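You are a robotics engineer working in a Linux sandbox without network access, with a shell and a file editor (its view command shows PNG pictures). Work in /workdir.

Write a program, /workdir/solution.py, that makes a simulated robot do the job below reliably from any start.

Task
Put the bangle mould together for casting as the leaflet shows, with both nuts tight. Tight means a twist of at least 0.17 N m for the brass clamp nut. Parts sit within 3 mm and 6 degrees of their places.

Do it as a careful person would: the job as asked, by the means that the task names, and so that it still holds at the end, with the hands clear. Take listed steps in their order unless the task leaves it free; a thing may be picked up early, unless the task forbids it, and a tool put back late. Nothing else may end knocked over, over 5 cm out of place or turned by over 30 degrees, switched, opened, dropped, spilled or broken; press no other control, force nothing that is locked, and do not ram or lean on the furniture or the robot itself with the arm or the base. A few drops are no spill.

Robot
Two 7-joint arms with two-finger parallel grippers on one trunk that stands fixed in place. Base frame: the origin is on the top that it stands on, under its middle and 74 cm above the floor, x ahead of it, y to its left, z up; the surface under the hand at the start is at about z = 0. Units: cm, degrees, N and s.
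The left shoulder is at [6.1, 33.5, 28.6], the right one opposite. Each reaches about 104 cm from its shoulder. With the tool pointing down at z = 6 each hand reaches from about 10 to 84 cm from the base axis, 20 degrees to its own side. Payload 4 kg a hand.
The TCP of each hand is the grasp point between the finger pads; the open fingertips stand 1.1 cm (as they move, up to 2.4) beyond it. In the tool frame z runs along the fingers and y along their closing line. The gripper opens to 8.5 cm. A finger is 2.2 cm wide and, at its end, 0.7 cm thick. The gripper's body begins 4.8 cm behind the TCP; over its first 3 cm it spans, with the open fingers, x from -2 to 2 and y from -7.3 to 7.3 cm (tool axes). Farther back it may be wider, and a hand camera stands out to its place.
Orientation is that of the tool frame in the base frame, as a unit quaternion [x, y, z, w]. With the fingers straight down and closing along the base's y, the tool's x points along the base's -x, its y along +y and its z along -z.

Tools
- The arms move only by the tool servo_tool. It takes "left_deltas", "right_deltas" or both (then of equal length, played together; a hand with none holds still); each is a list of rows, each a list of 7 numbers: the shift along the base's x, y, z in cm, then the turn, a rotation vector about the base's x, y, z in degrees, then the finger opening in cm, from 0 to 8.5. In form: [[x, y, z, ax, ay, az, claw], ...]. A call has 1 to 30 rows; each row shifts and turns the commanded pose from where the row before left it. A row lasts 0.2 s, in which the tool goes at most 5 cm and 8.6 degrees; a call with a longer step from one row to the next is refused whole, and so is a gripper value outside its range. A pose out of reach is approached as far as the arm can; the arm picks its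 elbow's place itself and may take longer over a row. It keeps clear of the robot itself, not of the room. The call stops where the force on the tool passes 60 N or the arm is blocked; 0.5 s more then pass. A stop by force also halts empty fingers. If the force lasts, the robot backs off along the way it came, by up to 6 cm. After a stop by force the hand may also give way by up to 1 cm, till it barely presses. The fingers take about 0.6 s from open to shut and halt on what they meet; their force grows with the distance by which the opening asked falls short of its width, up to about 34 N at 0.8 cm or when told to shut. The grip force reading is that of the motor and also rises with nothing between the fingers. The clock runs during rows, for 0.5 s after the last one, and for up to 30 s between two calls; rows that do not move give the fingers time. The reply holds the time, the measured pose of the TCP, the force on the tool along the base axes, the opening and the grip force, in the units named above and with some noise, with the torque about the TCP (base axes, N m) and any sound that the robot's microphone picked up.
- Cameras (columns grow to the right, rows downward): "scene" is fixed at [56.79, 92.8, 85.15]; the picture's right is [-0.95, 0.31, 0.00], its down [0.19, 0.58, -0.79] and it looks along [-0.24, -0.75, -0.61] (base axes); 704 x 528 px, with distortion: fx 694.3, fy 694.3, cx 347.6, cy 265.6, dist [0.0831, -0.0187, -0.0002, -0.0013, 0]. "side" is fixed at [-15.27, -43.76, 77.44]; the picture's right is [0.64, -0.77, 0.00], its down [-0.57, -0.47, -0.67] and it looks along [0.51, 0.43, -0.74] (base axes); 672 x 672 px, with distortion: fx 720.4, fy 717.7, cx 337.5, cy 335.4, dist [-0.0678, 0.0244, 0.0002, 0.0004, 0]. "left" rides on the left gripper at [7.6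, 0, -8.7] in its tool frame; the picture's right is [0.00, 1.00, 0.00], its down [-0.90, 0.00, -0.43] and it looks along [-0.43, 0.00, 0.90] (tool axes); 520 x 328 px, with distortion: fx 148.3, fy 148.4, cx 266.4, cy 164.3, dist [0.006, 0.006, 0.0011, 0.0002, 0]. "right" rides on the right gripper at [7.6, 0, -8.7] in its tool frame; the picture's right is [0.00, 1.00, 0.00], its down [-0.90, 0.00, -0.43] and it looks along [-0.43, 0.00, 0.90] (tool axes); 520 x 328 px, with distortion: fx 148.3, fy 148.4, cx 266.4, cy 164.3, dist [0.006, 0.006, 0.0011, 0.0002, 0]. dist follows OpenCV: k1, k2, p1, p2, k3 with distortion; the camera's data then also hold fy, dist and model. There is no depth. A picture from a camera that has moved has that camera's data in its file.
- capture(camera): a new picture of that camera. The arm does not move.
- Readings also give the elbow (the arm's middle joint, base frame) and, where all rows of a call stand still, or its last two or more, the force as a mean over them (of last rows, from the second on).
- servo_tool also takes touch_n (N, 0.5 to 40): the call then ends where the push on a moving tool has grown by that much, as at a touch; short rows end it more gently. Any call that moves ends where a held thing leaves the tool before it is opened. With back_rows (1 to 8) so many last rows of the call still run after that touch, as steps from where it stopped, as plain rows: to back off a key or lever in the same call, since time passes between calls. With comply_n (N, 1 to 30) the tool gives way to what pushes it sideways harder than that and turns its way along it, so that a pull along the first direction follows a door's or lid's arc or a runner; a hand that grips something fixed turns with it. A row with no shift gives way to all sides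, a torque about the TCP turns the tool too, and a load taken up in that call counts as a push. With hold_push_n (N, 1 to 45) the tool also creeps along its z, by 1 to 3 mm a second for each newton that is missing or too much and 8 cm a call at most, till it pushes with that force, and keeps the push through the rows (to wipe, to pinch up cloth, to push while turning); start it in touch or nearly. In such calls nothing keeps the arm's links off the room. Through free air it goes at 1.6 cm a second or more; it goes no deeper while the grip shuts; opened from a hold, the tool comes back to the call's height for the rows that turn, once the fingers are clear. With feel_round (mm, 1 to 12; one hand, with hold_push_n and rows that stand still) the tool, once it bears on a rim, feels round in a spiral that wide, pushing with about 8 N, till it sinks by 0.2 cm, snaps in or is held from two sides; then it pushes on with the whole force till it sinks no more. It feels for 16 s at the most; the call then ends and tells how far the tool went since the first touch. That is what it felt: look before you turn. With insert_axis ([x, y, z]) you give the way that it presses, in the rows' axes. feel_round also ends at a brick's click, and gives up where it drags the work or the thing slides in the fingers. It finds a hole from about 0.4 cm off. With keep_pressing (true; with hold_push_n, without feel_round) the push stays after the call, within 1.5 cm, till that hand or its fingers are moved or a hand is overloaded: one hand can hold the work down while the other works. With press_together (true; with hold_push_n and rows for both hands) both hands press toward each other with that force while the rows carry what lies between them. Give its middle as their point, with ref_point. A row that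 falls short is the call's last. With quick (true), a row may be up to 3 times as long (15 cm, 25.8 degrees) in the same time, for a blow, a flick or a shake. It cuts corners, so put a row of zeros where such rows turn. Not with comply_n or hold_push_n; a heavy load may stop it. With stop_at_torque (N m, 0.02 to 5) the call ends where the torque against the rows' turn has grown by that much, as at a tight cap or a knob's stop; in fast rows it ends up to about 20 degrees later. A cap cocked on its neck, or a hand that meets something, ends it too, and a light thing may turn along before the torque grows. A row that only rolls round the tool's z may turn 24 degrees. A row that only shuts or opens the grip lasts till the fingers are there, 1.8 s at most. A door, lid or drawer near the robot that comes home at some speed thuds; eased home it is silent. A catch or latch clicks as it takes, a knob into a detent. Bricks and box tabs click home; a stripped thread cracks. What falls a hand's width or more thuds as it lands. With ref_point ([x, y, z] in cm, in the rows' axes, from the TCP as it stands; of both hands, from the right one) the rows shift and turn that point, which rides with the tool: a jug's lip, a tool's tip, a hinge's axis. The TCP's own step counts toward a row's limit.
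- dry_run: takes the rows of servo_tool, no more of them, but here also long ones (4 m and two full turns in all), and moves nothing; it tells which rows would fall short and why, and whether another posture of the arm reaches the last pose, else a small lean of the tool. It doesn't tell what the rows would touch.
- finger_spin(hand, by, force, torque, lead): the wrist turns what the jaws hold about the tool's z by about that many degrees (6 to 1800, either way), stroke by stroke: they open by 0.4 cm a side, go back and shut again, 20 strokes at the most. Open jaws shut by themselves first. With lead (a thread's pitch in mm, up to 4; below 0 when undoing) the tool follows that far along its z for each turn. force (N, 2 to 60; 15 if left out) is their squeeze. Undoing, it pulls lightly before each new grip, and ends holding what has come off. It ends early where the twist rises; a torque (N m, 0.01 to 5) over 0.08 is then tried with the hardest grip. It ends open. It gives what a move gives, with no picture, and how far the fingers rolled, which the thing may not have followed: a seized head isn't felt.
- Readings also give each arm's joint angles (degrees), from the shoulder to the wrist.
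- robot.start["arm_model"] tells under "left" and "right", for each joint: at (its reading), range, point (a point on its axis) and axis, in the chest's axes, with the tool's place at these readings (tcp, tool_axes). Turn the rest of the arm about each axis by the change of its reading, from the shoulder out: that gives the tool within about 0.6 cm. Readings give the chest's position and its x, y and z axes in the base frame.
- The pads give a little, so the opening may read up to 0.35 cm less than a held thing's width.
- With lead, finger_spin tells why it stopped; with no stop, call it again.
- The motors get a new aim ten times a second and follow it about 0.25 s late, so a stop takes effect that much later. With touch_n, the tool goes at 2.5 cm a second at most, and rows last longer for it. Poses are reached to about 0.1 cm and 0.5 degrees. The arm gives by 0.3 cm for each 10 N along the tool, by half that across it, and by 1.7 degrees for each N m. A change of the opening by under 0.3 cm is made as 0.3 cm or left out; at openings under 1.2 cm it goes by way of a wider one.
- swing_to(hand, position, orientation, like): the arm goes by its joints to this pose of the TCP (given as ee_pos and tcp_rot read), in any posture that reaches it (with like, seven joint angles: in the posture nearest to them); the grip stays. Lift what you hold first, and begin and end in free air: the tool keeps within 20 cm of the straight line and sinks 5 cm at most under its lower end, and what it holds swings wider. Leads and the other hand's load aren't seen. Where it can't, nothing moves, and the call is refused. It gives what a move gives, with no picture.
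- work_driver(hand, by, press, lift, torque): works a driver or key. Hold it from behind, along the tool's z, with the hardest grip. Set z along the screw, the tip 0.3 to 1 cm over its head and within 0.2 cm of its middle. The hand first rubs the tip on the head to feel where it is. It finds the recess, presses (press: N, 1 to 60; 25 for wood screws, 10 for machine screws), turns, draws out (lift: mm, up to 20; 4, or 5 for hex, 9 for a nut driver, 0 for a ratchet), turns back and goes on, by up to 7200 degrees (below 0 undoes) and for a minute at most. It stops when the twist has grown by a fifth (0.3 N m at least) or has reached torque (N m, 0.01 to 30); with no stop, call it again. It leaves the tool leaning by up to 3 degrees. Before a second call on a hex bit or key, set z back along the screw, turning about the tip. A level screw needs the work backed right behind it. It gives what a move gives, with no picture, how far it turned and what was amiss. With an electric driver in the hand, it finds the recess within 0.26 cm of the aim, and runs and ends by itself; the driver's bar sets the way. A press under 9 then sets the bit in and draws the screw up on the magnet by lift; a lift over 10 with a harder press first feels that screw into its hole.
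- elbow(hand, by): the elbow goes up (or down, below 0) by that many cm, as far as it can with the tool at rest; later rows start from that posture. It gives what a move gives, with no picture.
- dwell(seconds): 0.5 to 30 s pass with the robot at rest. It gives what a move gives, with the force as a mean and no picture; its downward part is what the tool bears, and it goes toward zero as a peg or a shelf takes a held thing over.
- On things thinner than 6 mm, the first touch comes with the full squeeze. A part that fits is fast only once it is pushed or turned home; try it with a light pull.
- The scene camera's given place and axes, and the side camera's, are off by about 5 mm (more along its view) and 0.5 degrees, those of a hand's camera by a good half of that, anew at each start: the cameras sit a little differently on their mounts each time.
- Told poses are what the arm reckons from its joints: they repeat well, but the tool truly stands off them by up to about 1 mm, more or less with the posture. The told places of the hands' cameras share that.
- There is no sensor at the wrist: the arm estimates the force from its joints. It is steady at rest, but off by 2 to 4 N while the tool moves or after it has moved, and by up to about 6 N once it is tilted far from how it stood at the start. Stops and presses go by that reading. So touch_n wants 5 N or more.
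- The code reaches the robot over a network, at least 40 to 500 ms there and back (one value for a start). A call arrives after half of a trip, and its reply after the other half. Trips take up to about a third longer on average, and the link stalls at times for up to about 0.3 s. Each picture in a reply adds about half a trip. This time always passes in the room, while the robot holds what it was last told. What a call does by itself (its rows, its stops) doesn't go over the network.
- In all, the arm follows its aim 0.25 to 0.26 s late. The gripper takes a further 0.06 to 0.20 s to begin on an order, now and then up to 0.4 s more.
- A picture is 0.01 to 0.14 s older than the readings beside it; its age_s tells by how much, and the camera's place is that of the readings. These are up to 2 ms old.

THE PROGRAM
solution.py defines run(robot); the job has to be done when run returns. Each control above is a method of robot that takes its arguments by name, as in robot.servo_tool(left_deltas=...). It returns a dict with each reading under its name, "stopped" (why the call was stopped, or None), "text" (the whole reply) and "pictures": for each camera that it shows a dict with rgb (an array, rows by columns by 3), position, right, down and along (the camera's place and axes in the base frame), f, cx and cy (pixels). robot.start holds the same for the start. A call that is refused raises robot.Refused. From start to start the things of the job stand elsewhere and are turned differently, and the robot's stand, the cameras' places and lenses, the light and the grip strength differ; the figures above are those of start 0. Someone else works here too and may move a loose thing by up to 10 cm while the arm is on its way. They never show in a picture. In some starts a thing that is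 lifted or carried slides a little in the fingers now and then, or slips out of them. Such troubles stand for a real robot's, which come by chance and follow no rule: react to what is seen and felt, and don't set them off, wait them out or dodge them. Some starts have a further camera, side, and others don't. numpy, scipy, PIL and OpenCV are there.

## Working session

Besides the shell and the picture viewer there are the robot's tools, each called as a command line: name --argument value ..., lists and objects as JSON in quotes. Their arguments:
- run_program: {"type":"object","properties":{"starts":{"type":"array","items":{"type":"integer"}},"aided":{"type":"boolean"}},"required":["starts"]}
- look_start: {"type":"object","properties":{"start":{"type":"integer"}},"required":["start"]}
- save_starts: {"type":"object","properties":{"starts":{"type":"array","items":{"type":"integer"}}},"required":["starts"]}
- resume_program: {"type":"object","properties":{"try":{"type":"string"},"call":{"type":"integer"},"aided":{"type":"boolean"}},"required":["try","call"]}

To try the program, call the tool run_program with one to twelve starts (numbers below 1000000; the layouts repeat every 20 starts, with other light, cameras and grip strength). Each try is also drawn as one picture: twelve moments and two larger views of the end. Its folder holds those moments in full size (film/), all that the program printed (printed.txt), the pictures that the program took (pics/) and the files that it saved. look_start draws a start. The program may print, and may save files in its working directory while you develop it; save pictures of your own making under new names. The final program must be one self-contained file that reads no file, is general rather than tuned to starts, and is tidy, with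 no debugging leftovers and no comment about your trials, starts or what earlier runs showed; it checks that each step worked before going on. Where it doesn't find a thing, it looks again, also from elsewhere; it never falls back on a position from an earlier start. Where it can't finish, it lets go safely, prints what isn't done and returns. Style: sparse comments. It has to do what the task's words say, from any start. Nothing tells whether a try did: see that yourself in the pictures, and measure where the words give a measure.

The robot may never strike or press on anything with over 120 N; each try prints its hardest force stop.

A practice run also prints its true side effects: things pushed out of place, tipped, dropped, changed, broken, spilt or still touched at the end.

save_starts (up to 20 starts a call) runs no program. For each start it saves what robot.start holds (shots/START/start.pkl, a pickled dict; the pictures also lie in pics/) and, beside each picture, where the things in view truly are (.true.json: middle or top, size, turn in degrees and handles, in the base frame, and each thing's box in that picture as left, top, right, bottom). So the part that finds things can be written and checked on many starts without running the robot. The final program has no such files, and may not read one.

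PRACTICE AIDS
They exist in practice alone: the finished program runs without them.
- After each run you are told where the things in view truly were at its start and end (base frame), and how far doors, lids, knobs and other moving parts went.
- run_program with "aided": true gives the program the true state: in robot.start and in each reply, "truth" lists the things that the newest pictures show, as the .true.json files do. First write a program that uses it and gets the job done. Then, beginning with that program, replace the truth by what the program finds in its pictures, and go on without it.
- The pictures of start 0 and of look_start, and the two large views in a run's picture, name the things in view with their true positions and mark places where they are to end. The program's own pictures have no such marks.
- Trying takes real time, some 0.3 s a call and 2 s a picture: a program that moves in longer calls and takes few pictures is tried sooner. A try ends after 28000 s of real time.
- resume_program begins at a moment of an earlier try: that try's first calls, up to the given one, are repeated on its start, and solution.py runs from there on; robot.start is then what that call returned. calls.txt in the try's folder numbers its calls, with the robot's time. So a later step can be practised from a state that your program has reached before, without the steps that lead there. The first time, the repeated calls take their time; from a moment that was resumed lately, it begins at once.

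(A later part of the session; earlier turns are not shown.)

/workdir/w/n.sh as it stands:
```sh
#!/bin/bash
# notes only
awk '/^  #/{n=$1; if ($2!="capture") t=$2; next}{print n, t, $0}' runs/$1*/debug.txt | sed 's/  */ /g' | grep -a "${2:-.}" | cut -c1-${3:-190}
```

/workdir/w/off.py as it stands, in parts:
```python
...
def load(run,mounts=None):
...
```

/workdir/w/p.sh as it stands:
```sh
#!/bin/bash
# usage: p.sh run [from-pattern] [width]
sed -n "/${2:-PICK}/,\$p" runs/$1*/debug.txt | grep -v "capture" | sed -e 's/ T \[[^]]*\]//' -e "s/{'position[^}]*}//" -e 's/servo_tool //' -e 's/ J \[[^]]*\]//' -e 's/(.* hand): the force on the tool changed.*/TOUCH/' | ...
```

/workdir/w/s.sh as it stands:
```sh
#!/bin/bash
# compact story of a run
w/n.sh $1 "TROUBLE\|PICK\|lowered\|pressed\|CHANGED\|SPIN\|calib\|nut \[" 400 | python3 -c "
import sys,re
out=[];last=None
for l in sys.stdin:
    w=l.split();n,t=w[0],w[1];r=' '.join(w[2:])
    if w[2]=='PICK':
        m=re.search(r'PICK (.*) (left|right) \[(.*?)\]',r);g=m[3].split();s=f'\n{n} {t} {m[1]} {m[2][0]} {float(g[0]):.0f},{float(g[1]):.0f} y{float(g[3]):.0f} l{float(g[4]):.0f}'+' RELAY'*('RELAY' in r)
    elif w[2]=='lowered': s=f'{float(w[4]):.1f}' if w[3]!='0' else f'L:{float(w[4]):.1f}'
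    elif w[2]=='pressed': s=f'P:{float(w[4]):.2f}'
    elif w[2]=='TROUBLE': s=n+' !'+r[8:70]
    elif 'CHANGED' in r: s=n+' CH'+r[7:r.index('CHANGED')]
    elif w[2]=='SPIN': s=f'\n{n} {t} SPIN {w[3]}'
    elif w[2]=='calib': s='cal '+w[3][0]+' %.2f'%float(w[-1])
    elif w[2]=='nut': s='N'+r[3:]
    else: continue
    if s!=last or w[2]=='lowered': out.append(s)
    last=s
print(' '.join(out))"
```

run_program --starts '[45,49,51,46,47,44]'

```text
start 45: the program ran to its end; ended at 1000 s after 331 calls; force stops 0; side effects: none; picture: runs/020_start45/film.png
truly, at the start (base frame, cm): mould base plate middle [24.9, 7.3, 2.5], turned -123.0 degrees; mould core middle [18.5, 28.3, 3.2], turned 2.0 degrees; pink half shell middle [28.9, 35.6, 1.5], turned -84.0 degrees; pink half shell middle [30.0, 25.3, 1.5], turned 96.0 degrees; blue mould plate middle [29.8, -15.0, 1.6], turned -90.0 degrees; orange pouring cone middle [25.3, -29.7, 2.1], turned 40.0 degrees; green vent tube middle [28.5, -6.6, 2.5], turned 84.0 degrees; brass clamp nut middle [16.3, -5.8, 1.8], turned 48.0 degrees; brass clamp nut middle [30.9, -28.5, 1.3], turned 40.0 degrees; leaflet middle [51.6, 15.0, 13.3], turned -90.0 degrees; black felt tray middle [25.8, -15.0, 0.9], turned -90.0 degrees; grey felt tray middle [25.4, 30.0, 0.6], turned -84.0 degrees
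truly, at the end (base frame, cm): mould base plate middle [24.9, 7.3, 2.5], turned -122.0 degrees; mould core middle [24.9, 7.3, 3.9], turned -43.0 degrees; pink half shell middle [23.3, 4.8, 2.2], turned -125.0 degrees; pink half shell middle [26.4, 9.9, 2.2], turned 56.0 degrees; blue mould plate middle [24.9, 7.3, 4.3], turned 58.0 degrees; orange pouring cone middle [25.3, -29.7, 2.1], turned 40.0 degrees; green vent tube middle [28.5, -6.6, 2.5], turned 84.0 degrees; brass clamp nut middle [27.5, 11.5, 5.3], turned 110.0 degrees; brass clamp nut middle [22.3, 3.2, 5.3], turned 39.0 degrees; grey felt tray middle [25.4, 30.0, 0.6], turned -84.0 degrees; leaflet middle [51.6, 15.0, 13.3], turned -90.0 degrees; black felt tray middle [25.8, -15.0, 0.9], turned -90.0 degrees
Not finished: the right arm has no clear way.

start 49: the program ran to its end; ended at 1010 s after 376 calls; force stops 0; side effects: none; picture: runs/020_start49/film.png
truly, at the start (base frame, cm): mould base plate middle [27.0, 14.7, 2.5], turned 172.0 degrees; mould core middle [18.6, 34.9, 3.2], turned -94.0 degrees; pink half shell middle [29.1, 39.4, 1.5], turned -94.0 degrees; pink half shell middle [28.4, 29.0, 1.5], turned 86.0 degrees; blue mould plate middle [29.0, -7.8, 1.6], turned -88.0 degrees; orange pouring cone middle [19.7, -4.1, 2.6], turned 79.0 degrees; green vent tube middle [28.5, -23.1, 2.0], turned 49.0 degrees; brass clamp nut middle [18.5, -24.1, 1.3], turned 34.0 degrees; brass clamp nut middle [18.9, -17.1, 1.8], turned -121.0 degrees; leaflet middle [49.6, 16.8, 13.3], turned -93.0 degrees; black felt tray middle [25.0, -7.9, 0.9], turned -88.0 degrees; grey felt tray middle [24.8, 34.5, 0.6], turned -94.0 degrees
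truly, at the end (base frame, cm): mould base plate middle [27.0, 14.6, 2.5], turned 172.0 degrees; mould core middle [27.1, 14.6, 3.9], turned -154.0 degrees; pink half shell middle [24.2, 15.0, 2.2], turned 173.0 degrees; pink half shell middle [30.0, 14.3, 2.2], turned -8.0 degrees; blue mould plate middle [27.0, 14.5, 4.3], turned -8.0 degrees; orange pouring cone middle [27.5, 18.0, 5.3], turned -117.0 degrees; green vent tube middle [26.6, 11.1, 5.2], turned 65.0 degrees; brass clamp nut middle [22.2, 15.3, 5.3], turned -14.0 degrees; brass clamp nut middle [31.9, 14.0, 5.3], turned -10.0 degrees; grey felt tray middle [24.8, 34.5, 0.6], turned -94.0 degrees; leaflet middle [49.6, 16.8, 13.3], turned -93.0 degrees; black felt tray middle [25.0, -7.9, 0.9], turned -88.0 degrees
The mould is put together and both nuts are tight.

start 51: the program ran to its end; ended at 1367 s after 491 calls; force stops 0; side effects: none; picture: runs/020_start51/film.png
truly, at the start (base frame, cm): mould base plate middle [18.9, 6.7, 2.5], turned -54.0 degrees; mould core middle [18.6, 31.7, 3.2], turned -97.0 degrees; pink half shell middle [29.4, 35.6, 1.5], turned -97.0 degrees; pink half shell middle [28.1, 25.3, 1.5], turned 83.0 degrees; blue mould plate middle [29.8, -15.0, 1.6], turned -90.0 degrees; orange pouring cone middle [17.3, -29.6, 2.1], turned -31.0 degrees; green vent tube middle [20.3, -28.0, 0.6], turned -6.0 degrees; brass clamp nut middle [21.2, -22.3, 1.8], turned 27.0 degrees; brass clamp nut middle [22.1, -13.2, 1.8], turned -130.0 degrees; leaflet middle [52.8, 6.8, 13.3], turned -91.0 degrees; black felt tray middle [25.8, -15.0, 0.9], turned -90.0 degrees; grey felt tray middle [24.8, 30.9, 0.6], turned -97.0 degrees
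truly, at the end (base frame, cm): mould base plate middle [18.9, 6.8, 2.5], turned -55.0 degrees; mould core middle [19.0, 6.8, 3.9], turned -158.0 degrees; pink half shell middle [20.6, 4.3, 2.2], turned -55.0 degrees; pink half shell middle [17.2, 9.1, 2.2], turned 123.0 degrees; blue mould plate middle [19.0, 6.7, 4.3], turned 125.0 degrees; orange pouring cone middle [16.2, 4.8, 5.3], turned -2.0 degrees; green vent tube middle [21.8, 8.7, 5.2], turned -83.0 degrees; brass clamp nut middle [16.1, 10.8, 5.3], turned -69.0 degrees; brass clamp nut middle [21.7, 2.7, 5.3], turned 81.0 degrees; grey felt tray middle [24.8, 31.0, 0.6], turned -97.0 degrees; black felt tray middle [25.8, -14.9, 0.9], turned -90.0 degrees; leaflet middle [52.8, 6.8, 13.3], turned -91.0 degrees
The mould is put together and both nuts are tight.

start 46: the program ran to its end; ended at 1175 s after 406 calls; force stops 0; side effects: none; picture: runs/020_start46/film.png
truly, at the start (base frame, cm): mould base plate middle [32.6, 5.5, 2.5], turned 5.0 degrees; mould core middle [28.0, 28.5, 3.2], turned -89.0 degrees; pink half shell middle [38.1, 33.8, 1.5], turned -89.0 degrees; pink half shell middle [38.3, 23.5, 1.5], turned 91.0 degrees; blue mould plate middle [38.3, -12.6, 1.6], turned -107.0 degrees; orange pouring cone middle [29.0, -8.8, 3.1], turned -88.0 degrees; green vent tube middle [29.6, -29.5, 2.0], turned -103.0 degrees; brass clamp nut middle [41.4, -24.4, 1.8], turned 24.0 degrees; brass clamp nut middle [34.0, -23.2, 1.8], turned 148.0 degrees; leaflet middle [61.8, 10.4, 13.3], turned -88.0 degrees; grey felt tray middle [34.2, 28.6, 0.6], turned -89.0 degrees; black felt tray middle [36.7, -15.0, 0.9], turned -88.0 degrees
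truly, at the end (base frame, cm): mould base plate middle [32.6, 5.4, 2.5], turned 5.0 degrees; mould core middle [32.6, 5.4, 3.9], turned -119.0 degrees; pink half shell middle [29.7, 5.1, 2.2], turned -175.0 degrees; pink half shell middle [35.6, 5.6, 2.2], turned 6.0 degrees; blue mould plate middle [32.6, 5.3, 4.3], turned 5.0 degrees; orange pouring cone middle [32.3, 8.8, 5.3], turned 2.0 degrees; green vent tube middle [32.9, 1.9, 5.2], turned -55.0 degrees; brass clamp nut middle [37.5, 5.8, 5.3], turned 31.0 degrees; brass clamp nut middle [27.8, 4.9, 5.3], turned 155.0 degrees; grey felt tray middle [34.2, 28.6, 0.6], turned -89.0 degrees; black felt tray middle [36.7, -15.0, 0.9], turned -88.0 degrees; leaflet middle [61.8, 10.4, 13.3], turned -88.0 degrees
The mould is put together and both nuts are tight.

start 47: the program ran to its end; ended at 341 s after 127 calls; force stops 0; side effects: none; picture: runs/020_start47/film.png
truly, at the start (base frame, cm): mould base plate middle [37.2, -1.5, 2.5], turned 103.0 degrees; mould core middle [29.6, 21.0, 3.2], turned -90.0 degrees; pink half shell middle [39.8, 26.2, 1.5], turned -90.0 degrees; pink half shell middle [39.8, 15.8, 1.5], turned 90.0 degrees; blue mould plate middle [39.8, -25.0, 1.6], turned -90.0 degrees; orange pouring cone middle [28.3, -18.5, 3.1], turned -90.0 degrees; green vent tube middle [31.3, -22.4, 2.5], turned -78.0 degrees; brass clamp nut middle [31.9, -27.0, 1.8], turned 155.0 degrees; brass clamp nut middle [38.4, -34.0, 1.8], turned 63.0 degrees; leaflet middle [61.9, -4.8, 13.3], turned -88.0 degrees; grey felt tray middle [35.8, 21.0, 0.6], turned -90.0 degrees; black felt tray middle [35.8, -25.0, 0.9], turned -90.0 degrees
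truly, at the end (base frame, cm): mould base plate middle [37.2, -1.5, 2.5], turned 103.0 degrees; mould core middle [37.2, -1.5, 3.9], turned -60.0 degrees; pink half shell middle [37.8, -4.3, 2.2], turned -77.0 degrees; pink half shell middle [39.8, 15.8, 1.5], turned 90.0 degrees; blue mould plate middle [39.8, -25.0, 1.6], turned -90.0 degrees; orange pouring cone middle [28.3, -18.5, 3.1], turned -90.0 degrees; green vent tube middle [31.3, -22.4, 2.5], turned -78.0 degrees; brass clamp nut middle [31.9, -27.0, 1.8], turned 155.0 degrees; brass clamp nut middle [38.4, -34.0, 1.8], turned 63.0 degrees; black felt tray middle [35.8, -25.0, 0.9], turned -90.0 degrees; grey felt tray middle [35.8, 21.0, 0.6], turned -90.0 degrees
Not finished: no hand can take the half shell where it is.

start 44: the program ran to its end; ended at 261 s after 91 calls; force stops 0; side effects: none; picture: runs/020_start44/film.png
truly, at the start (base frame, cm): mould base plate middle [31.7, 2.6, 2.5], turned -13.0 degrees; mould core middle [24.0, 18.4, 3.2], turned -37.0 degrees; pink half shell middle [34.6, 30.9, 1.5], turned -87.0 degrees; pink half shell middle [35.1, 20.6, 1.5], turned 93.0 degrees; blue mould plate middle [35.6, -17.8, 1.6], turned -85.0 degrees; orange pouring cone middle [24.9, -22.5, 1.6], turned 17.0 degrees; green vent tube middle [21.5, -34.0, 2.0], turned -166.0 degrees; brass clamp nut middle [34.6, -33.2, 1.3], turned -25.0 degrees; brass clamp nut middle [29.6, -32.3, 1.3], turned -16.0 degrees; leaflet middle [56.3, 6.6, 13.3], turned -90.0 degrees; grey felt tray middle [30.8, 25.6, 0.6], turned -87.0 degrees; black felt tray middle [31.6, -18.1, 0.9], turned -85.0 degrees
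truly, at the end (base frame, cm): mould base plate middle [31.7, 2.6, 2.5], turned -13.0 degrees; mould core middle [31.7, 2.6, 3.9], turned -37.0 degrees; pink half shell middle [34.6, 30.9, 1.5], turned -87.0 degrees; pink half shell middle [35.8, 23.5, 1.5], turned 92.0 degrees; blue mould plate middle [35.6, -17.8, 1.6], turned -85.0 degrees; orange pouring cone middle [24.9, -22.5, 1.6], turned 17.0 degrees; green vent tube middle [21.5, -34.0, 2.0], turned -166.0 degrees; brass clamp nut middle [34.6, -33.2, 1.3], turned -25.0 degrees; brass clamp nut middle [29.6, -32.3, 1.3], turned -16.0 degrees; grey felt tray middle [30.8, 25.6, 0.6], turned -87.0 degrees; black felt tray middle [31.6, -18.1, 0.9], turned -85.0 degrees; leaflet middle [56.3, 6.6, 13.3], turned -90.0 degrees
Not finished: no hand can take the half shell where it is.
```

```bash
cd /workdir; for n in 44 47 45 46 49 51; do echo "== $n"; w/s.sh 020_start$n | cut -c1-420; done; w/n.sh 020_start44 "locate half" 300 | tail -4;  w/n.sh 020_start47 "locate half" 300 | tail -4
```

```text
== 44
cal l 0.30 cal r 0.97 cal l 0.94 
#56 161.1 core l 24,18 y135 l5 L:0.0 #90 !no hand can take the half shell where it is
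== 47
cal r 0.95 cal l 0.98 
#47 147.0 core l 30,21 y105 l0 L:-0.5 #80 !the core did not stay in its place 
#80 226.6 core r 37,-1 y195 l0 
#87 240.2 half shell l 40,24 y180 l0 L:0.0 P:0.55 #126 !the half shell did not stay in its place #126 !no hand can take the half shell where it is
== 45
cal l 0.98 cal r 0.95 
#33 101.8 core l 19,28 y165 l25 L:0.0 
#68 181.9 half shell l 29,34 y186 l5 L:0.0 P:0.42 
#105 239.7 half shell l 30,27 y186 l5 L:0.0 P:0.44 
#148 299.6 plate r 30,-15 y180 l0 L:0.4 0.4 0.3 0.3 0.3 0.4 0.4 0.3 0.3 0.3 -0.1 
#215 395.0 nut r 16,-6 y165 l0 #231 CH [ 0.14 0. -0.21] -0.0 0.67  #235 CH [-0.11 0. 0.22] 0.0 0.82  L:-0.1 
#247 448.8 SPIN right N [0.13 0.07 0.06] 4.498566416608307 0.52 N [-0. -0.02 -0.66] 3.8433008000533424 0.51 
#268 655.7 nut r 31,-28 y225 l0 L:-0.0 
#299 697.5 SPIN right N [0.12 0.07 0.02] 4.473471709902283 0.56 N [-0. -0.02 -0.57] 3.9065616182671103 0.54 
#320 906.3 SPIN right N [0.04 0.06 0.05] 3.8911025873018006 0.49 #331 !the right arm has no clear way 
#331 999.9 SPIN right #331 !the right arm has no clear way 
#331 999.9 SPIN right #331 !the right arm has no clear way 
#331 999.9 SPIN right #331 !the right arm has no clear way 
#331 999.9 SPIN right #331 !the right arm has no clear way 
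#331 999.9 SPIN right #331 !the right arm has no clear way 
#331 999.9 SPIN right #331 !the right arm has no clear way 
#331 999.9 SPIN right #331 !the right arm has no clear way 
#331 999.9 SPIN right #331 !the right arm has no clear way 
#331 999.9 SPIN right #331 !the right arm has no clear way 
#331 999.9 SPIN right #331 !the right arm has no clear way 
#331 999.9 SPIN right #331 !the right arm has no clear way
== 46
cal l 0.94 cal r 0.96 
#33 111.1 core l 28,29 y165 l5 L:-0.0 
#68 190.1 half shell l 38,25 y181 l0 L:0.0 P:0.49 
#105 255.9 half shell l 38,32 y181 l0 #119 !the left arm: stopped in row 4 (left hand): the held thing lef 
#133 312.3 half shell l 38,32 y181 l0 L:0.0 P:0.48 
#177 395.2 plate r 38,-13 y163 l0 #195 CH [0.07 0. 0.52] -1.4 0.75  L:-0.0 
#211 458.8 nut r 41,-24 y150 l0 L:0.0 
#244 513.3 SPIN right N [ 0.14 -0.01 0.05] 4.49716217818097 0.50 N [ 0.01 -0.02 -0.62] 3.8814422792658556 0.48 
#265 736.6 nut r 34,-23 y150 l0 L:-0.0 
#298 796.0 SPIN right N [0.06 0.03 0.12] 4.592728115690468 0.57 N [ 0.02 -0.04 -0.65] 3.9388306707685 0.56 
#319 1012.1 SPIN right N [-0.04 -0.01 0.02] 3.8996269048270302 0.52 N [0.01 0.02 0.01] 3.9059137225932727 0.52 
#336 1053.4 vent tube r 30,-30 y195 l5 #352 CH [ 0.24 0. -0.28] 0.0 0.95  #354 CH [-0.2 0. 0.22] -0.0 0.96  #358 CH [ 0.13 0. -0.15] 0.0 0.81  L:0.1 
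#368 1108.8 pouring cone r 29,-9 y180 l0 L:0.6 -0.1
== 49
cal l 0.98 cal r 0.95 
#33 98.3 core l 19,35 y195 l25 L:-0.0 
#68 164.2 half shell l 29,31 y176 l5 L:0.0 P:0.45 
#103 213.5 half shell l 29,38 y176 l5 L:0.0 P:0.44 
#144 269.0 plate r 29,-8 y182 l0 #166 CH [ 0.12 -0. 0.03] -1.6 0.77  L:0.0 
#178 319.1 nut r 19,-17 y225 l10 L:-0.0 
#211 367.0 SPIN right N [ 0.04 0. -0.02] 4.605381045989956 0.45 N [ 0.02 0.02 -0.67] 3.9402576119276786 0.47 
#232 579.1 nut r 19,-24 y210 l20 L:0.0 
#267 624.7 SPIN right N [-0.02 0.01 0.05] 4.650769483406686 0.43 N [-0.01 -0.01 -0.55] 4.101870004191065 0.43 
#288 833.0 SPIN right N [-0.03 -0.01 0.06] 3.999408727307961 0.45 N [ 0.01 -0. -0.01] 3.986450268614021 0.47 
#307 900.1 vent tube r 28,-23 y210 l5 L:-0.0 
#342 947.0 pouring cone r 20,-4 y285 l0 L:-0.0
== 51
cal l 0.94 cal r 0.96 
#33 108.0 core l 19,32 y180 l25 L:-0.0 
#68 190.6 half shell l 29,34 y173 l5 L:0.0 P:0.42 
#104 254.5 half shell l 29,27 y353 l-25 L:0.0 P:0.47 
#146 330.1 plate r 30,-15 y-0 l0 L:-0.0 
#180 402.0 nut r 22,-13 y240 l0 L:-0.0 
#213 462.0 SPIN right N [ 0.12 -0.04 0.03] 4.505164719348505 0.54 N [ 0.02 0. -0.64] 3.8617162865622765 0.54 
#234 681.4 nut r 21,-22 y210 l15 L:-0.1 
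#267 738.0 SPIN left N [-0.01 -0.02 0.03] 4.496240528172612 0.60 N [ 0.06 0.01 -0.51] 3.9863994499861604 0.64 
#290 959.0 SPIN right N [-0.01 0. 0.01] 3.8714278340946504 0.50 N [-0. 0.01 0. ] 3.875461349903285 0.52 
#308 1005.2 pouring cone r 18,-29 y195 l30 RELAY #328 !the vent tube lies awkwardly 
#328 1052.4 vent tube l 20,-28 y-99 l30 RELAY #348 !the vent tube lies awkwardly 
#348 1125.9 vent tube l 27,24 y-120 l-50 #358 !something is in the way of the vent tube 
#358 1151.0 vent tube l 27,24 y-120 l-45 #381 CH [ 0.02 0. -0.06] -8.2 0.86  L:0.5 0.5 0.4 0.5 0.5 0.5 0.5 0.5 0.5 0.5 0.5 0.4 0.5 #435 CH [ 0.16 0. -0.36] 11.2 0.72  0.7 0.7 0.7 -0.1 
#454 1304.9 pouring cone r 30,-15 y225 l0 L:-0.0
#16 35.2 locate half shell [34.33 30.62 1.67] t0 y-87.1 r0.86 m0.83 c0.93; [34.82 20.98 1.7 ] t0 y93.0 r0.85 m0.83 c0.91; [ 35.32 -14.5 0.61] t0 y94.9 r0.41 m0.62 c0.00;
#24 63.1 locate half shell [34.73 30.49 1.51] t0 y-87.6 r0.97 m0.99 c0.72; [35.16 20.99 1.39] t0 y92.2 r0.95 m0.93 c0.92; [34.76 29.14 0.85] t0 y-87.5 r0.39 m0.48 c0.34;
#47 130.5 locate half shell [35.62 23.8 1.76] t0 y92.8 r0.89 m0.88 c0.84; [34.37 30.49 1.71] t0 y-87.0 r0.87 m0.86 c0.85; [ 35.9 -20.86 0.87] t0 y-85.4 r0.42 m0.58 c0.00;
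#56 161.1 locate half shell [35.84 23.89 1.43] t0 y92.2 r0.95 m0.95 c0.79; [34.63 30.59 1.42] t0 y-87.5 r0.94 m0.95 c0.79; [35.84 23.91 1.42] t1 y92.3 r0.89 m0.96 c0.79;
#38 108.6 locate half shell [39.32 16.68 0.81] t0 y89.6 r0.88 m0.86 c0.90; [39.31 26.31 0.86] t0 y-90.3 r0.87 m0.85 c0.91; [42.36 28.39 0.73] t0 y-0.9 r0.43 m0.50 c0.47;
#47 147.0 locate half shell [39.68 25.9 1.47] t0 y-89.9 r0.75 m0.76 c0.80; [39.69 16.37 1.38] t0 y89.9 r0.72 m0.72 c0.79; [39.61 25.4 1.84] t1 y-89.0 r0.59 m0.67 c0.74;
#95 255.9 locate half shell [39.73 25.81 0.95] t0 y-90.2 r0.97 m0.87 c0.93; [39.73 25.81 0.95] t0 y-90.2 r0.89 m0.87 c0.93;
#126 307.0 locate half shell [37.81 -4.66 1.7 ] t0 y-76.9 r0.95 m0.85 c0.92; [37.81 -4.65 1.7 ] t0 y-76.9 r0.89 m0.85 c0.92;
```

```bash
cd /workdir && w/n.sh 020_start47 "height\|calib\|SURVEY\|locate\|TROU" 260 | head -24; for r in 020_start4{4,5,6,9} 020_start51 019_start4{2,3,5,9} 019_start5{1,4} 018_start4{1,4}; do w/n.sh $r "height\|calib" 200 | cut -d' ' -f3-; done
```

```text
#4 18.8 SURVEY
#16 39.5 locate half shell [39.6 26.51 1.12] t0 y-90.4 r0.79 m0.76 c0.92; [39.57 16.88 0.97] t0 y89.6 r0.76 m0.74 c0.91; [ 37.72 -24.86 0.47] t0 y161.8 r-0.02 m0.25 c0.00;
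#16 39.5 locate plate [ 39.48 -24.38 0.51] t0 y89.8 r0.74 m0.71 c0.94; [38.97 27.45 0.93] t0 y179.6 r0.28 m0.44 c0.00;
#16 39.5 locate base [36.64 -0.16 1.51] t0 y102.3 r0.40 m0.38 c0.88; [40.19 24.25 1.51] t0 y89.8 r0.30 m0.35 c0.56;
#16 39.5 locate half shell [39.74 25.66 1.04] t0 y-90.2 r0.93 m0.96 c0.65; [39.79 16.2 0.88] t0 y89.9 r0.91 m0.94 c0.67; [36.13 25.49 0.72] t0 y-178.4 r0.29 m0.42 c0.15;
#16 39.5 locate plate [ 39.74 -24.93 0.66] t0 y89.8 r0.84 m0.81 c0.95; [36.95 -3.03 2.05] t15 y103.5 r0.18 m0.40 c0.00;
#16 39.5 locate base [37.06 -2.01 1.51] t0 y102.7 r0.48 m0.45 c0.91; [ 40.19 -26.15 1.51] t0 y90.0 r0.33 m0.44 c0.24;
#24 73.6 height [ 39.77 -24.96 0.47] 0.9315865345527382 0.8275802030516193 [ 0. -0.01 -0.59 -0.06 0.01 -0.19]
#24 73.6 calib right [ 0.06 0.02 -0.57 0.03 -0.19 -0.2 ] [ 39.77 -24.97 0.5 ] -89.92766742312575 0.9489359889559406
#24 73.6 SURVEY
#38 108.6 locate half shell [39.32 16.68 0.81] t0 y89.6 r0.88 m0.86 c0.90; [39.31 26.31 0.86] t0 y-90.3 r0.87 m0.85 c0.91; [42.36 28.39 0.73] t0 y-0.9 r0.43 m0.50 c0.47;
#38 108.6 locate plate [ 39.19 -25. -0.02] t0 y89.8 r0.44 m0.68 c0.94; [ 39.19 -25.01 -0.03] t0 y89.8 r0.43 m0.68 c0.94;
#38 108.6 locate base [ 39.58 -24.63 1.51] t0 y90.0 r0.46 m0.58 c0.17; [ 39.58 -22.63 1.51] t0 y89.9 r0.44 m0.56 c0.23;
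#47 147.0 height [39.76 12.94 -0.01] 0.9488057529960433 0.5782332738230815 [ 0.18 0.23 0.05 -0.73 0.02 -0.1 ]
#47 147.0 calib left [ 0.17 0.27 0.07 -0.58 -0. -0.1 ] [39.76 12.93 0. ] 89.78540812862165 0.9772836513555031
#47 147.0 locate base [37.05 -1.48 1.51] t0 y102.8 r0.65 m0.63 c0.93; [ 40.21 -25.91 1.51] t0 y90.1 r0.36 m0.49 c0.15;
#47 147.0 locate core [29.54 21.17 2.44] t0 y-0.0 r0.75 m0.75 c0.82; [29.78 17.28 4.78] t0 y0.0 r0.25 m0.32 c0.43;
#47 147.0 locate half shell [39.68 25.9 1.47] t0 y-89.9 r0.75 m0.76 c0.80; [39.69 16.37 1.38] t0 y89.9 r0.72 m0.72 c0.79; [39.61 25.4 1.84] t1 y-89.0 r0.59 m0.67 c0.74;
#47 147.0 locate plate [ 39.7 -24.86 0.72] t0 y89.9 r0.67 m0.64 c0.95; [ 39.57 -22.64 1.89] t0 y90.3 r0.38 m0.37 c0.84;
#47 147.0 locate nut [ 38.27 -33.89 1.35] t0 y0.0 r0.49 m0.67 c0.45; [ 38.26 -33.89 1.34] t0 y0.0 r0.49 m0.66 c0.45; [ 38.26 -33.89 1.34] t0 y0.0 r0.48 m0.66 c0.45;
#47 147.0 locate vent tube [ 31.2 -22.36 1.84] t0 y-0.0 r0.68 m0.68 c0.79; [ 31.2 -22.36 1.83] t0 y-0.0 r0.68 m0.69 c0.78;
#47 147.0 locate pouring cone [ 28.22 -18.48 2.91] t0 y0.0 r0.61 m0.59 c0.85; [ 28.19 -18.45 2.78] t0 y0.0 r0.59 m0.56 c0.85;
#53 183.4 locate core [29.51 21.04 1.97] t0 y-0.0 r0.92 m0.93 c0.37; [29.52 21.03 1.97] t1 y-0.0 r0.87 m0.94 c0.37;
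#80 226.6 locate core [37.09 -1.48 2.69] t0 y102.8 r0.99 m0.90 c0.84; [37.09 -1.48 2.69] t0 y0.0 r0.91 m0.90 c0.84;
height [35.41 18.28 0.63] 0.3370486507352934 0.700735051643037 [ 0.37 0.12 -0.14 0.72 -0.11 0.33]
calib left [ 0.42 0.16 -0.19 0.76 0.06 0.34] [35.45 18.37 0.5 ] 99.58329573709533 0.2995702931748589
height [ 35.66 -17.84 0.53] 0.9475174586110745 0.8626857077799251 [ 0.04 -0.03 -0.03 -0.04 -0.01 -0.27]
calib right [ 0.03 -0.04 0. -0.06 0.01 -0.27] [ 35.66 -17.85 0.5 ] -85.48512649446684 0.9686018261468862
height [35.95 20.59 0.49] 0.954591302344199 0.8170242692614585 [0.2 0.07 0.27 0.06 0.01 0.36]
calib left [0.2 0.1 0.24 0.17 0.05 0.37] [35.96 20.6 0.5 ] 92.39315864617994 0.9431384322400823
height [30.27 22.43 0.54] 0.941838591021644 0.8732770109318885 [ 0.24 0.04 -0.08 -0.07 0.2 0.25]
calib left [ 0.22 0.04 0.02 -0.09 0.18 0.24] [30.27 22.43 0.5 ] 96.16378607437453 0.97867515777701
height [ 29.82 -15. 0.57] 0.9024394792598393 0.8226580362460189 [ 0.24 0.13 -0.09 0.09 0.24 0.19]
calib right [ 0.21 0.09 -0.02 -0.02 0.31 0.2 ] [ 29.81 -15.01 0.5 ] -89.98934618013844 0.9528661856296122
height [38.31 20.54 0.46] 0.943177145054066 0.8432003056198819 [ 0.08 -0.06 -0.21 -0.03 0.13 0.02]
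calib left [ 0.09 -0.04 -0.23 0.04 0.08 0.02] [38.31 20.54 0.5 ] 90.77577407495488 0.9375760681563169
height [ 38.31 -12.61 0.53] 0.9367500734836965 0.8115473427422911 [ 0. 0.07 0.33 -0.03 0.36 -0.34]
calib right [ 0.05 0.03 0.4 -0.18 0.17 -0.33] [ 38.31 -12.61 0.5 ] -106.65727771605744 0.9604500187704721
height [28.21 26.1 0.52] 0.9538457586428949 0.8405552660084225 [ 0.15 -0.05 0.05 -0.02 -0.14 -0.28]
calib left [ 0.13 -0.06 0.08 -0.06 -0.1 -0.28] [28.21 26.09 0.5 ] 85.74824534915604 0.9780535655335063
height [28.95 -7.75 0.45] 0.9464302230214557 0.8566712716006755 [ 0.12 -0.07 -0.14 0.2 0.11 -0.27]
calib right [ 0.15 -0.1 -0.19 0.09 0.03 -0.25] [28.95 -7.76 0.5 ] -87.93789505369156 0.9486936750851144
height [27.78 22.47 0.64] 0.9369906834605872 0.7002749553241864 [-0.38 -0.01 0.22 -0.12 -0.12 0.33]
calib left [-0.37 -0.02 0.34 -0.16 -0.1 0.33] [27.77 22.46 0.5 ] 82.69961790129834 0.9395845807370748
height [ 29.78 -14.98 0.58] 0.9205332973834278 0.803653849090283 [ 0.03 0.22 -0.13 0.1 -0.08 0.11]
calib right [-0.04 0.16 -0.08 -0.08 0.18 0.12] [ 29.78 -14.99 0.5 ] -90.10518592581339 0.95608154279989
height [29.66 22.8 0.48] 0.9455373734194112 0.8951930181550439 [ 0.29 0.08 -0. -0.07 -0.24 -0.03]
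calib left [ 0.25 0.1 0.03 0.01 -0.18 -0.03] [29.66 22.8 0.5 ] 92.22488411138922 0.949555771732932
height [ 29.78 -14.99 0.52] 0.9566668112514612 0.8820773066971155 [-0.05 -0.06 0.37 -0.28 0.14 -0.15]
calib right [-0.04 -0.07 0.38 -0.32 0.14 -0.16] [ 29.78 -15. 0.5 ] -89.93386801500978 0.9545649141932714
height [39.01 12.52 0.52] 0.9520699233744675 0.8244278987868106 [ 0.13 0.06 -0.28 -0.29 0.24 0.13]
calib left [ 0.17 0.08 -0.27 -0.19 0.17 0.11] [39.01 12.51 0.5 ] 95.08261144875107 0.9741861449219898
height [ 39.84 -25.05 0.54] 0.9309944794731737 0.8478734332284592 [ 0.1 -0.28 0.16 -0.26 -0.13 -0.01]
calib right [ 0.09 -0.25 0.21 -0.17 -0.12 -0. ] [ 39.84 -25.06 0.5 ] -90.0820600091641 0.9368069849992297
height [30.28 22.4 0.53] 0.9466994929737172 0.8699345656062688 [ 0.22 0.06 -0.08 -0.09 0.24 0.31]
calib left [ 0.2 0.07 -0. -0.05 0.23 0.31] [30.28 22.39 0.5 ] 96.09313123464082 0.980137254027074
height [ 29.83 -15. 0.59] 0.8981336923837042 0.8037704492085321 [ 0.22 0.14 -0.12 0.08 0.29 0.31]
calib right [ 0.2 0.11 -0.03 0.01 0.33 0.26] [ 29.83 -15. 0.5 ] -90.06250529414534 0.947235110401425
height [28.21 26.12 0.51] 0.9518402286945841 0.8681566945559246 [ 0.17 -0.04 0.05 0. -0.16 -0.29]
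calib left [ 0.08 -0.08 0.05 -0.13 0.12 -0.31] [28.22 26.11 0.5 ] 85.81063503756921 0.9815979553622238
height [28.98 -7.75 0.44] 0.9544131838892366 0.8689868914894725 [ 0.11 -0.07 -0.16 0.2 0.19 -0.32]
calib right [ 0.16 -0.08 -0.2 0.18 0.05 -0.33] [28.98 -7.76 0.5 ] -87.81989443773027 0.9572063633525207
height [27.78 22.46 0.65] 0.9132492759656823 0.7139047042578797 [-0.37 -0.03 0.23 -0.14 -0.14 0.19]
calib left [-0.37 -0.06 0.37 -0.19 -0.12 0.18] [27.78 22.46 0.5 ] 82.83107310690642 0.9354304879740692
height [ 29.8 -14.99 0.58] 0.9176468157559293 0.815645866463933 [ 0.01 0.2 -0.14 0.09 0.02 0.04]
calib right [-0.05 0.15 -0.08 -0.1 0.2 0.06] [ 29.81 -14.99 0.5 ] -90.03611730379278 0.9527746023660112
height [31.45 24.65 0.44] 0.9533874200400089 0.8339771352439621 [-0.08 -0.01 0.26 -0. -0.01 -0.14]
calib left [-0.06 -0.01 0.16 -0.01 0.03 -0.13] [31.45 24.65 0.5 ] -61.45270933424338 0.9488642841805194
height [ 39.82 -19.96 0.48] 0.9091681888150112 0.851369349318 [-0.41 0.18 0.6 0.34 -0.04 0.29]
calib right [-0.44 0.16 0.57 0.26 0.08 0.3 ] [ 39.82 -19.96 0.5 ] -89.9810643621234 0.9077582226285221
height [31.39 12.34 0.48] 0.9376660375299943 0.8571150734174398 [-0.07 -0.06 0.29 -0.32 -0.03 0.35]
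calib left [-0.1 -0.09 0.28 -0.38 0.05 0.34] [31.39 12.33 0.5 ] 79.92713514020134 0.9434828497578984
height [ 34.76 -24.99 0.54] 0.9354114670811859 0.8038285589135094 [ 0.06 0.15 0.04 0.15 0.11 -0.12]
calib right [ 0.06 0.13 0.11 0.1 0.1 -0.13] [ 34.76 -25. 0.5 ] -90.06781701222256 0.9661176562990023
height [35.2 17.68 0.51] 0.951406001938703 0.8384200961139743 [0.17 0.07 0.26 0.05 0.11 0.3 ]
calib left [0.17 0.07 0.26 0.09 0.13 0.29] [35.2 17.68 0.5 ] 92.6250911008896 0.9443140519132007
height [ 35.65 -17.85 0.54] 0.9464968854599691 0.8547005395387652 [ 0.05 -0.03 -0.02 -0.06 -0.05 -0.23]
calib right [ 0.05 0.01 0.03 0.08 -0.07 -0.22] [ 35.65 -17.86 0.5 ] -85.50884157464925 0.9643234628205007
```

```bash
cd /workdir && w/p.sh 020_start45 "SPIN" 330 | sed 's/head pan.*\]//' | grep -a "finger_spin\|SPIN\|nut \|TROU" | head -30; grep -a -A14 "#32[6-9] " runs/020_start45/debug.txt | cut -c1-250 | tail -20
```

```text
SPIN right [ 27.47  11.43   8.46 -30.79   0.  ] [64.06 39.28  0.   94.5  -0.   46.22 85.16]
   nut [0.13 0.07 0.06] 4.498566416608307 0.52
  #257 531.3 finger_spin r {'by': 1800, 'force': 15, 'torque': 0.27, 'lead': 1.0} [27.59, 11.52, 8.49] F [-1.2, 0.4, -0.8] w 3.55 0.2 fingers rolled: 1010.0 strokes: 6
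  #259 601.7 finger_spin r {'by': 1800, 'force': 15, 'torque': 0.27, 'lead': 1.0} [27.52, 11.5, 8.23] F [-1.1, 0.4, -0.5] w 3.55 0.0 fingers rolled: 900.0 strokes: 6
  #261 640.9 finger_spin r {'by': 1800, 'force': 15, 'torque': 0.27, 'lead': 1.0} [27.5, 11.49, 8.18] F [-2.2, 0.2, -0.6] w 3.59 0.0 fingers rolled: 258.0 strokes: 4 stopped: the twist at the wrist rose to the torque asked for
   nut [-0.   -0.02 -0.66] 3.8433008000533424 0.51
PICK nut right [ 30.86 -28.5    4.   225.     0.  ] [  9.92  27.66   0.   141.86   0.    10.48  35.08] 
   locate nut [ 30.85 -28.54   1.36] t0 y0.0 r0.74 m0.74 c0.66; [ 30.78 -28.62   2.29] t0 y0.0 r0.40 m0.47 c0.51;
PLACE nut [ 22.44   3.28   8.64 240.    -0.15] [ 65.44  30.2    0.   113.59   0.02  36.06  -5.45]
   locate nut [22.25  3.17  5.89] t0 y58.2 r0.56 m0.61 c0.54; [22.25  3.17  5.89] t0 y0.0 r0.48 m0.61 c0.53;
SPIN right [ 22.25   3.17   8.48 -29.19   0.  ] [ 65.62  30.31   0.   113.85  -0.    35.84  85.2 ]
   nut [0.12 0.07 0.02] 4.473471709902283 0.56
  #309 780.9 finger_spin r {'by': 1800, 'force': 15, 'torque': 0.27, 'lead': 1.0} [22.31, 3.3, 8.2] F [-2.1, -0.2, 0.5] w 3.71 0.1 fingers rolled: 970.0 strokes: 6
  #311 854.3 finger_spin r {'by': 1800, 'force': 15, 'torque': 0.27, 'lead': 1.0} [22.33, 3.22, 8.31] F [-2.0, -1.2, -0.2] w 3.74 0.0 fingers rolled: 940.0 strokes: 6
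  #313 892.2 finger_spin r {'by': 1800, 'force': 15, 'torque': 0.27, 'lead': 1.0} [22.29, 3.17, 8.22] F [-1.5, 0.9, -1.2] w 3.55 0.0 fingers rolled: 258.0 strokes: 4 stopped: the twist at the wrist rose to the torque asked for
   nut [-0.   -0.02 -0.57] 3.9065616182671103 0.54
SPIN right [ 27.54  11.33   7.87 -30.91   0.  ] [63.93 39.78  0.   94.91 -0.   45.31 85.16]
   nut [0.04 0.06 0.05] 3.8911025873018006 0.49
  #330 998.0 finger_spin r {'by': 1800, 'force': 15, 'torque': 0.27, 'lead': 1.0} [27.53, 11.44, 8.18] F [-2.2, 0.1, 0.3] w 3.78 0.2 fingers rolled: 818.0 strokes: 7 stopped: the twist at the wrist rose to the torque asked for
TROUBLE the right arm has no clear way
SPIN right [ 27.59  11.45   7.92 -30.9    0.  ] [63.95 39.87  0.   94.6  -0.   45.53 85.16]
TROUBLE the right arm has no clear way
SPIN right [ 27.59  11.45   7.92 -30.9    0.  ] [63.95 39.87  0.   94.6  -0.   45.53 85.16]
TROUBLE the right arm has no clear way
SPIN right [ 27.59  11.45   7.92 -30.9    0.  ] [63.95 39.87  0.   94.6  -0.   45.53 85.16]
TROUBLE the right arm has no clear way
SPIN right [ 27.59  11.45   7.92 -30.9    0.  ] [63.95 39.87  0.   94.6  -0.   45.53 85.16]
TROUBLE the right arm has no clear way
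SPIN right [ 27.59  11.45   7.92 -30.9    0.  ] [63.95 39.87  0.   94.6  -0.   45.53 85.16]
TROUBLE the right arm has no clear way
  #326 capture {'camera': 'right'}
   track plate [0.02 0.06 0.  ] 0.26 m0.62 s0.76
   nut [0.04 0.06 0.05] 3.8911025873018006 0.49
  #327 915.7 servo_tool r  [27.6, 11.45, 12.88] F [-2.3, 0.1, 1.6] T [0.06, -0.4, 0.22] w 3.82 0.1 J [62, 36, -4, 92, 3, 53, 83]
  #328 916.8 servo_tool r  [27.6, 11.44, 12.87] F [-2.2, 0.1, 1.6] T [0.07, -0.39, 0.22] w 3.82 0.0 J [62, 36, -4, 92, 3, 53, 83]
  #329 920.1 servo_tool r {'touch_n': 7} [27.58, 11.45, 8.04] F [-2.4, 1.4, 1.4] T [-0.16, -0.27, 0.4] w 3.82 0.1 J [62, 40, -3, 94, 2, 46, 83]
  #330 998.0 finger_spin r {'by': 1800, 'force': 15, 'torque': 0.27, 'lead': 1.0} [27.53, 11.44, 8.18] F [-2.2, 0.1, 0.3] T [-0.15, -0.38, 0.22] w 3.78 0.2 J [94, 48, 50, 96, -42, 57, -169] fingers rolled: 818.0 strokes: 7 stopped: the twist at the w
  #331 999.9 servo_tool r  [27.55, 11.45, 12.69] F [-1.8, 0.4, 0.2] T [-0.11, -0.28, 0.03] w 3.78 0.0 J [97, 45, 56, 94, -41, 64, -170]
TROUBLE the right arm has no clear way
SPIN right [ 27.59  11.45   7.92 -30.9    0.  ] [63.95 39.87  0.   94.6  -0.   45.53 85.16]
TROUBLE the right arm has no clear way
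SPIN right [ 27.59  11.45   7.92 -30.9    0.  ] [63.95 39.87  0.   94.6  -0.   45.53 85.16]
TROUBLE the right arm has no clear way
SPIN right [ 27.59  11.45   7.92 -30.9    0.  ] [63.95 39.87  0.   94.6  -0.   45.53 85.16]
TROUBLE the right arm has no clear way
SPIN right [ 27.59  11.45   7.92 -30.9    0.  ] [63.95 39.87  0.   94.6  -0.   45.53 85.16]
TROUBLE the right arm has no clear way
SPIN right [ 27.59  11.45   7.92 -30.9    0.  ] [63.95 39.87  0.   94.6  -0.   45.53 85.16]
TROUBLE the right arm has no clear way
SPIN right [ 27.59  11.45   7.92 -30.9    0.  ] [63.95 39.87  0.   94.6  -0.   45.53 85.16]
```

```bash
cd /workdir && for n in 46 49 51; do grep -a "finger_spin" runs/020_start$n/debug.txt | sed -e "s/{[^}]*}//" -e 's/head pan.*\]//' | cut -c1-230; echo; done; python - <<'EOF'
import pickle
log=pickle.load(open('runs/020_start45/log.pkl','rb'))
print(log[330][2]['text'][-700:])
EOF
ls runs; cat w/x7.py | tail -60
```

```text
  #254 601.6 finger_spin r  [37.63, 5.78, 8.48] F [-0.4, -0.4, 0.7] T [0.03, -0.08, 0.02] w 3.71 0.2 J [78, 46, 46, 95, -39, 56, -172] fingers rolled: 1010.0 strokes: 6
  #256 673.6 finger_spin r  [37.53, 5.78, 8.26] F [-1.9, 0.0, 1.0] T [-0.05, -0.15, -0.01] w 3.53 0.1 J [78, 46, 45, 95, -38, 55, -175] fingers rolled: 900.0 strokes: 6
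  #258 719.6 finger_spin r  [37.61, 5.77, 8.15] F [-0.1, 1.2, -0.5] T [-0.19, 0.03, -0.03] w 3.53 0.1 J [59, 40, 12, 94, -11, 46, -73] fingers rolled: 284.0 strokes: 5 stopped: the twist at the wrist rose to the torque asked for
  #308 885.2 finger_spin r  [27.7, 4.9, 8.35] F [0.0, -0.8, 0.8] T [-0.05, -0.04, -0.01] w 3.53 0.0 J [93, 42, 51, 108, -43, 51, -175] fingers rolled: 1020.0 strokes: 6
  #310 957.4 finger_spin r  [27.78, 4.96, 8.19] F [-0.3, -1.3, 1.5] T [0.05, -0.01, 0.01] w 3.53 0.1 J [93, 43, 52, 107, -43, 52, -175] fingers rolled: 900.0 strokes: 6
  #312 996.1 finger_spin r  [27.74, 4.93, 8.18] F [-0.2, -0.8, 0.1] T [-0.05, -0.08, -0.13] w 3.53 0.0 J [66, 34, 8, 106, -8, 40, -55] fingers rolled: 258.0 strokes: 4 stopped: the twist at the wrist rose to the torque asked for
  #329 1042.8 finger_spin r  [37.53, 5.75, 8.09] F [0.6, 0.1, 0.1] T [-0.07, 0.08, -0.1] w 3.71 0.0 J [56, 40, 8, 93, -7, 47, 54] fingers rolled: 36.0 strokes: 2 stopped: the twist at the wrist rose to the torque asked for

  #221 444.7 finger_spin r  [31.82, 13.99, 8.46] F [0.4, -0.4, 0.8] T [0.13, 0.01, 0.07] w 3.8 0.1 J [84, 48, 40, 87, -35, 58, -167] fingers rolled: 1000.0 strokes: 6
  #223 517.5 finger_spin r  [31.77, 13.98, 8.28] F [0.5, -0.5, 0.6] T [0.12, -0.17, 0.14] w 3.8 0.1 J [83, 48, 39, 86, -33, 58, -170] fingers rolled: 900.0 strokes: 6
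  #225 564.2 finger_spin r  [31.79, 13.99, 8.28] F [1.0, -1.3, 0.0] T [0.26, 0.08, 0.07] w 3.75 0.0 J [68, 44, 12, 86, -11, 51, -84] fingers rolled: 270.0 strokes: 5 stopped: the twist at the wrist rose to the torque asked for
  #277 706.8 finger_spin r  [22.06, 15.34, 8.67] F [0.1, -0.4, 0.6] T [0.03, -0.16, 0.09] w 3.56 0.0 J [85, 42, 23, 92, -20, 50, -108] fingers rolled: 930.0 strokes: 6
  #279 767.4 finger_spin r  [22.12, 15.29, 8.53] F [0.0, -0.8, 0.1] T [0.25, -0.22, 0.02] w 3.56 0.1 J [94, 45, 37, 92, -32, 54, -168] fingers rolled: 790.0 strokes: 5
  #281 819.0 finger_spin r  [22.13, 15.27, 8.27] F [-0.7, -0.6, 0.3] T [0.12, -0.24, -0.01] w 3.56 0.1 J [73, 41, 3, 92, -2, 48, -63] fingers rolled: 464.0 strokes: 5 stopped: the twist at the wrist rose to the torque asked for
  #298 882.9 finger_spin r  [31.88, 13.99, 8.12] F [-0.1, -1.2, 0.3] T [0.14, -0.16, 0.09] w 3.61 0.0 J [75, 45, 24, 86, -21, 54, -48] fingers rolled: 303.0 strokes: 5 stopped: the twist at the wrist rose to the torque asked for

  #223 552.4 finger_spin r  [21.76, 2.66, 8.36] F [-2.1, -1.2, 1.7] T [0.17, -0.54, 0.26] w 3.8 0.1 J [89, 32, 33, 116, -28, 39, -127] fingers rolled: 960.0 strokes: 6
  #225 613.1 finger_spin r  [21.73, 2.69, 8.18] F [-1.0, -1.5, 1.1] T [0.14, -0.37, 0.23] w 3.76 0.1 J [98, 36, 45, 117, -37, 42, -170] fingers rolled: 770.0 strokes: 5
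  #227 665.5 finger_spin r  [21.79, 2.62, 8.05] F [-1.8, 2.5, 0.3] T [-0.23, -0.31, 0.11] w 3.76 0.0 J [70, 30, 6, 116, -6, 33, -66] fingers rolled: 450.0 strokes: 5 stopped: the twist at the wrist rose to the torque asked for
  #278 831.1 finger_spin l  [16.07, 10.7, 8.35] F [-2.2, -1.0, -1.0] T [0.08, -0.31, 0.07] w 3.76 0.0 J [15, 42, -74, 140, 62, 47, 124] fingers rolled: 1030.0 strokes: 6
  #280 891.9 finger_spin l  [16.18, 10.82, 8.14] F [-0.6, -0.1, -0.2] T [-0.04, -0.04, 0.08] w 3.72 0.0 J [12, 58, -89, 139, 68, 65, 176] fingers rolled: 780.0 strokes: 5
  #282 933.5 finger_spin l  [16.17, 10.81, 8.05] F [-0.8, 0.0, 1.1] T [0.11, -0.02, 0.08] w 3.65 0.1 J [13, 47, -79, 140, 65, 52, 131] fingers rolled: 329.0 strokes: 4 stopped: the twist at the wrist rose to the torque asked for
  #301 996.5 finger_spin r  [21.75, 2.72, 8.08] F [-1.1, 0.1, 2.1] T [-0.01, -0.3, 0.23] w 3.65 0.1 J [64, 30, -3, 115, 3, 34, 77] fingers rolled: 1.0 strokes: 2 stopped: the twist at the wrist rose to the torque asked for

ist_torque: [0.02, -0.27, 0.02]
left_gripper_width: 8.5
left_grip_force: 0.0
left_joint angles: [0.0, -8.4, 2.8, 125.3, 0.3, 62.9, 2.6]
left_elbow: [-0.08, 33.5, 70.19]
right_ee_pos: [27.53, 11.44, 8.18]
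right_tcp_rot: [-0.338, 0.941, 0.0, 0.0]
right_contact_force: [-2.2, 0.1, 0.3]
right_mean force: [-2.2, 0.13, 0.29]
right_wrist_torque: [-0.15, -0.38, 0.22]
right_gripper_width: 3.78
right_grip_force: 0.2
right_joint angles: [93.5, 47.6, 49.7, 95.8, -42.2, 57.0, -169.3]
right_elbow: [4.89, -1.6, 56.6]
chest position: [0.01, 0.01, 28.58]
chest axes: [[1.0, 0.0, 0.0], [0.0, 1.0, 0.0], [0.0, 0.0, 1.0]]
fingers rolled: 818.0
strokes: 7
stopped: the twist at the wrist rose to the torque asked for
002_start14
003_start0
004_start0
005_start14
005_start3
006_start7
007_start7
008_start7
009_start7
010_start7
011_start7
012_start7
013_start7
014_start20
014_start21
014_start22
014_start23
014_start24
014_start25
014_start26
014_start27
014_start28
014_start29
015_start30
015_start31
015_start32
015_start33
015_start34
015_start35
015_start36
015_start37
015_start38
015_start39
016_start40
017_start40
017_start41
017_start42
017_start45
018_start41
018_start42
018_start43
018_start44
018_start45
018_start49
018_start51
018_start54
019_start42
019_start43
019_start45
019_start49
019_start51
019_start54
020_start44
020_start45
020_start46
020_start47
020_start49
020_start51
        print('PLACE', part.kind.name, pose, joints)
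        hover = raised(pose, 8.5 - seat.p[2] - seat.short)
        self.travel(arm, *self.aside(arm, hover, joints))
        views = []
        for k in range(2):
            if k: arm.go(hover)
            view = self.look(arm); self.in_hand(arm, view)
            views.append(view.without([p for p in self.parts if p is part or (p.fitted and p is not seat.on and p.p[2] > seat.on.p[2])]))
        on = seat.on; old, oy = on.p.copy(), on.yaw
        on.freedom = np.array([1, 1, 0, 0, 0, 5.])
        fit([on], views, (4, 3, 2, 2))
        print('   target', old, on.p - old, on.yaw - oy, on.match, on.seen)
        yaw = np.array([pose[3] if part.kind.round else yaw_for(arm.held_R, seat.yaw)])
        home = carrying(arm.held_p, arm.held_R, seat.p, yaw)[0]
        above = raised(home, seat.entry + 0.3 - seat.p[2])
        arm.go(above, step=1.0); print('   above', arm.pose - above)
        self.look(arm)
        free = arm.lower(raised(home, seat.short), 0.2)
        print('   lowered', free, arm.p - home[:3])
        self.look(arm)
        if arm.p[2] - home[2] > seat.short + 0.3 and part.kind is not NUT:
            for k in range(6):
                d = np.r_[.1 * heading(60 * k), 0, 0]
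                arm.go(raised(arm.aim, .3)); arm.go(np.r_[(home + d)[:2], arm.aim[2], home[3:]])
                free = arm.lower(raised(home + d, seat.short), .2)
                print('   peck', k, free, arm.p - home[:3])
                if arm.p[2] - home[2] < seat.short + 0.3: break
        return home

    def release(self, arm, seat):
        part = arm.load
        arm.grip(part.kind.width + 0.7)
        arm.load = None
        part.p, part.R, part.fitted = seat.p, turn([0, 0, seat.yaw]), True
        self.look(arm)
        arm.go(raised(arm.aim, 5), step=1.5)
        self.look(arm)


def run(robot):
    J = Job(robot); L, R = J.arms; J.front = 47
    R.mount = np.array([-0.15,0.14,0.29,-0.13,-0.07,-0.02]); R.calibrated = True
    R.grip(4); R.go(raised(R.aim, 6))
    P = lambda k, p, y: Part(k, p, turn([0, 0, y]))
    plate = P(PLATE, [37.24, -1.44, 3.2], -77); plate.fitted = True
    nut = P(NUT, [36.1, 3.3, 4.6], 0); nut.fitted = True
    base = P(BASE, [37.2, -1.5, 0], 103)
    vent, cone = P(VENT, [31.3, -22.4, .5], 0), P(CONE, [28.3, -18.5, 1], 0)
    J.parts = [base, plate, nut, vent, cone]
    def tell():
        robot.capture(camera='right'); o = robot.dwell(seconds=.5)
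        print('TRUE', [(t['name'][-9:], t['centre'], t['yaw'], t['tilt']) for t in o['truth'] if t['name'] in ('green vent tube', 'orange pouring cone', 'blue mould plate')])
    for part, seat in ((vent, Seat(plate, VENT_PORT - .72 * UP, 0, 4)), (cone, Seat(plate, CONE_PORT - .74 * UP, 0, 4))):
        arm, seat = J.pick(part, [seat])
        home = J.place(arm, seat); tell()
        for f in (7, 15):
            arm.lower(raised(arm.aim, -.6), .1, f); print('   push', arm.p - home[:3]); tell()
        arm.lower(raised(arm.aim, .5), .1, 5); print('   pull', arm.p - home[:3]); tell()
        arm.lower(raised(arm.aim, -1), .1, 10); print('   push', arm.p - home[:3]); tell()
        J.release(arm, seat); tell()
```

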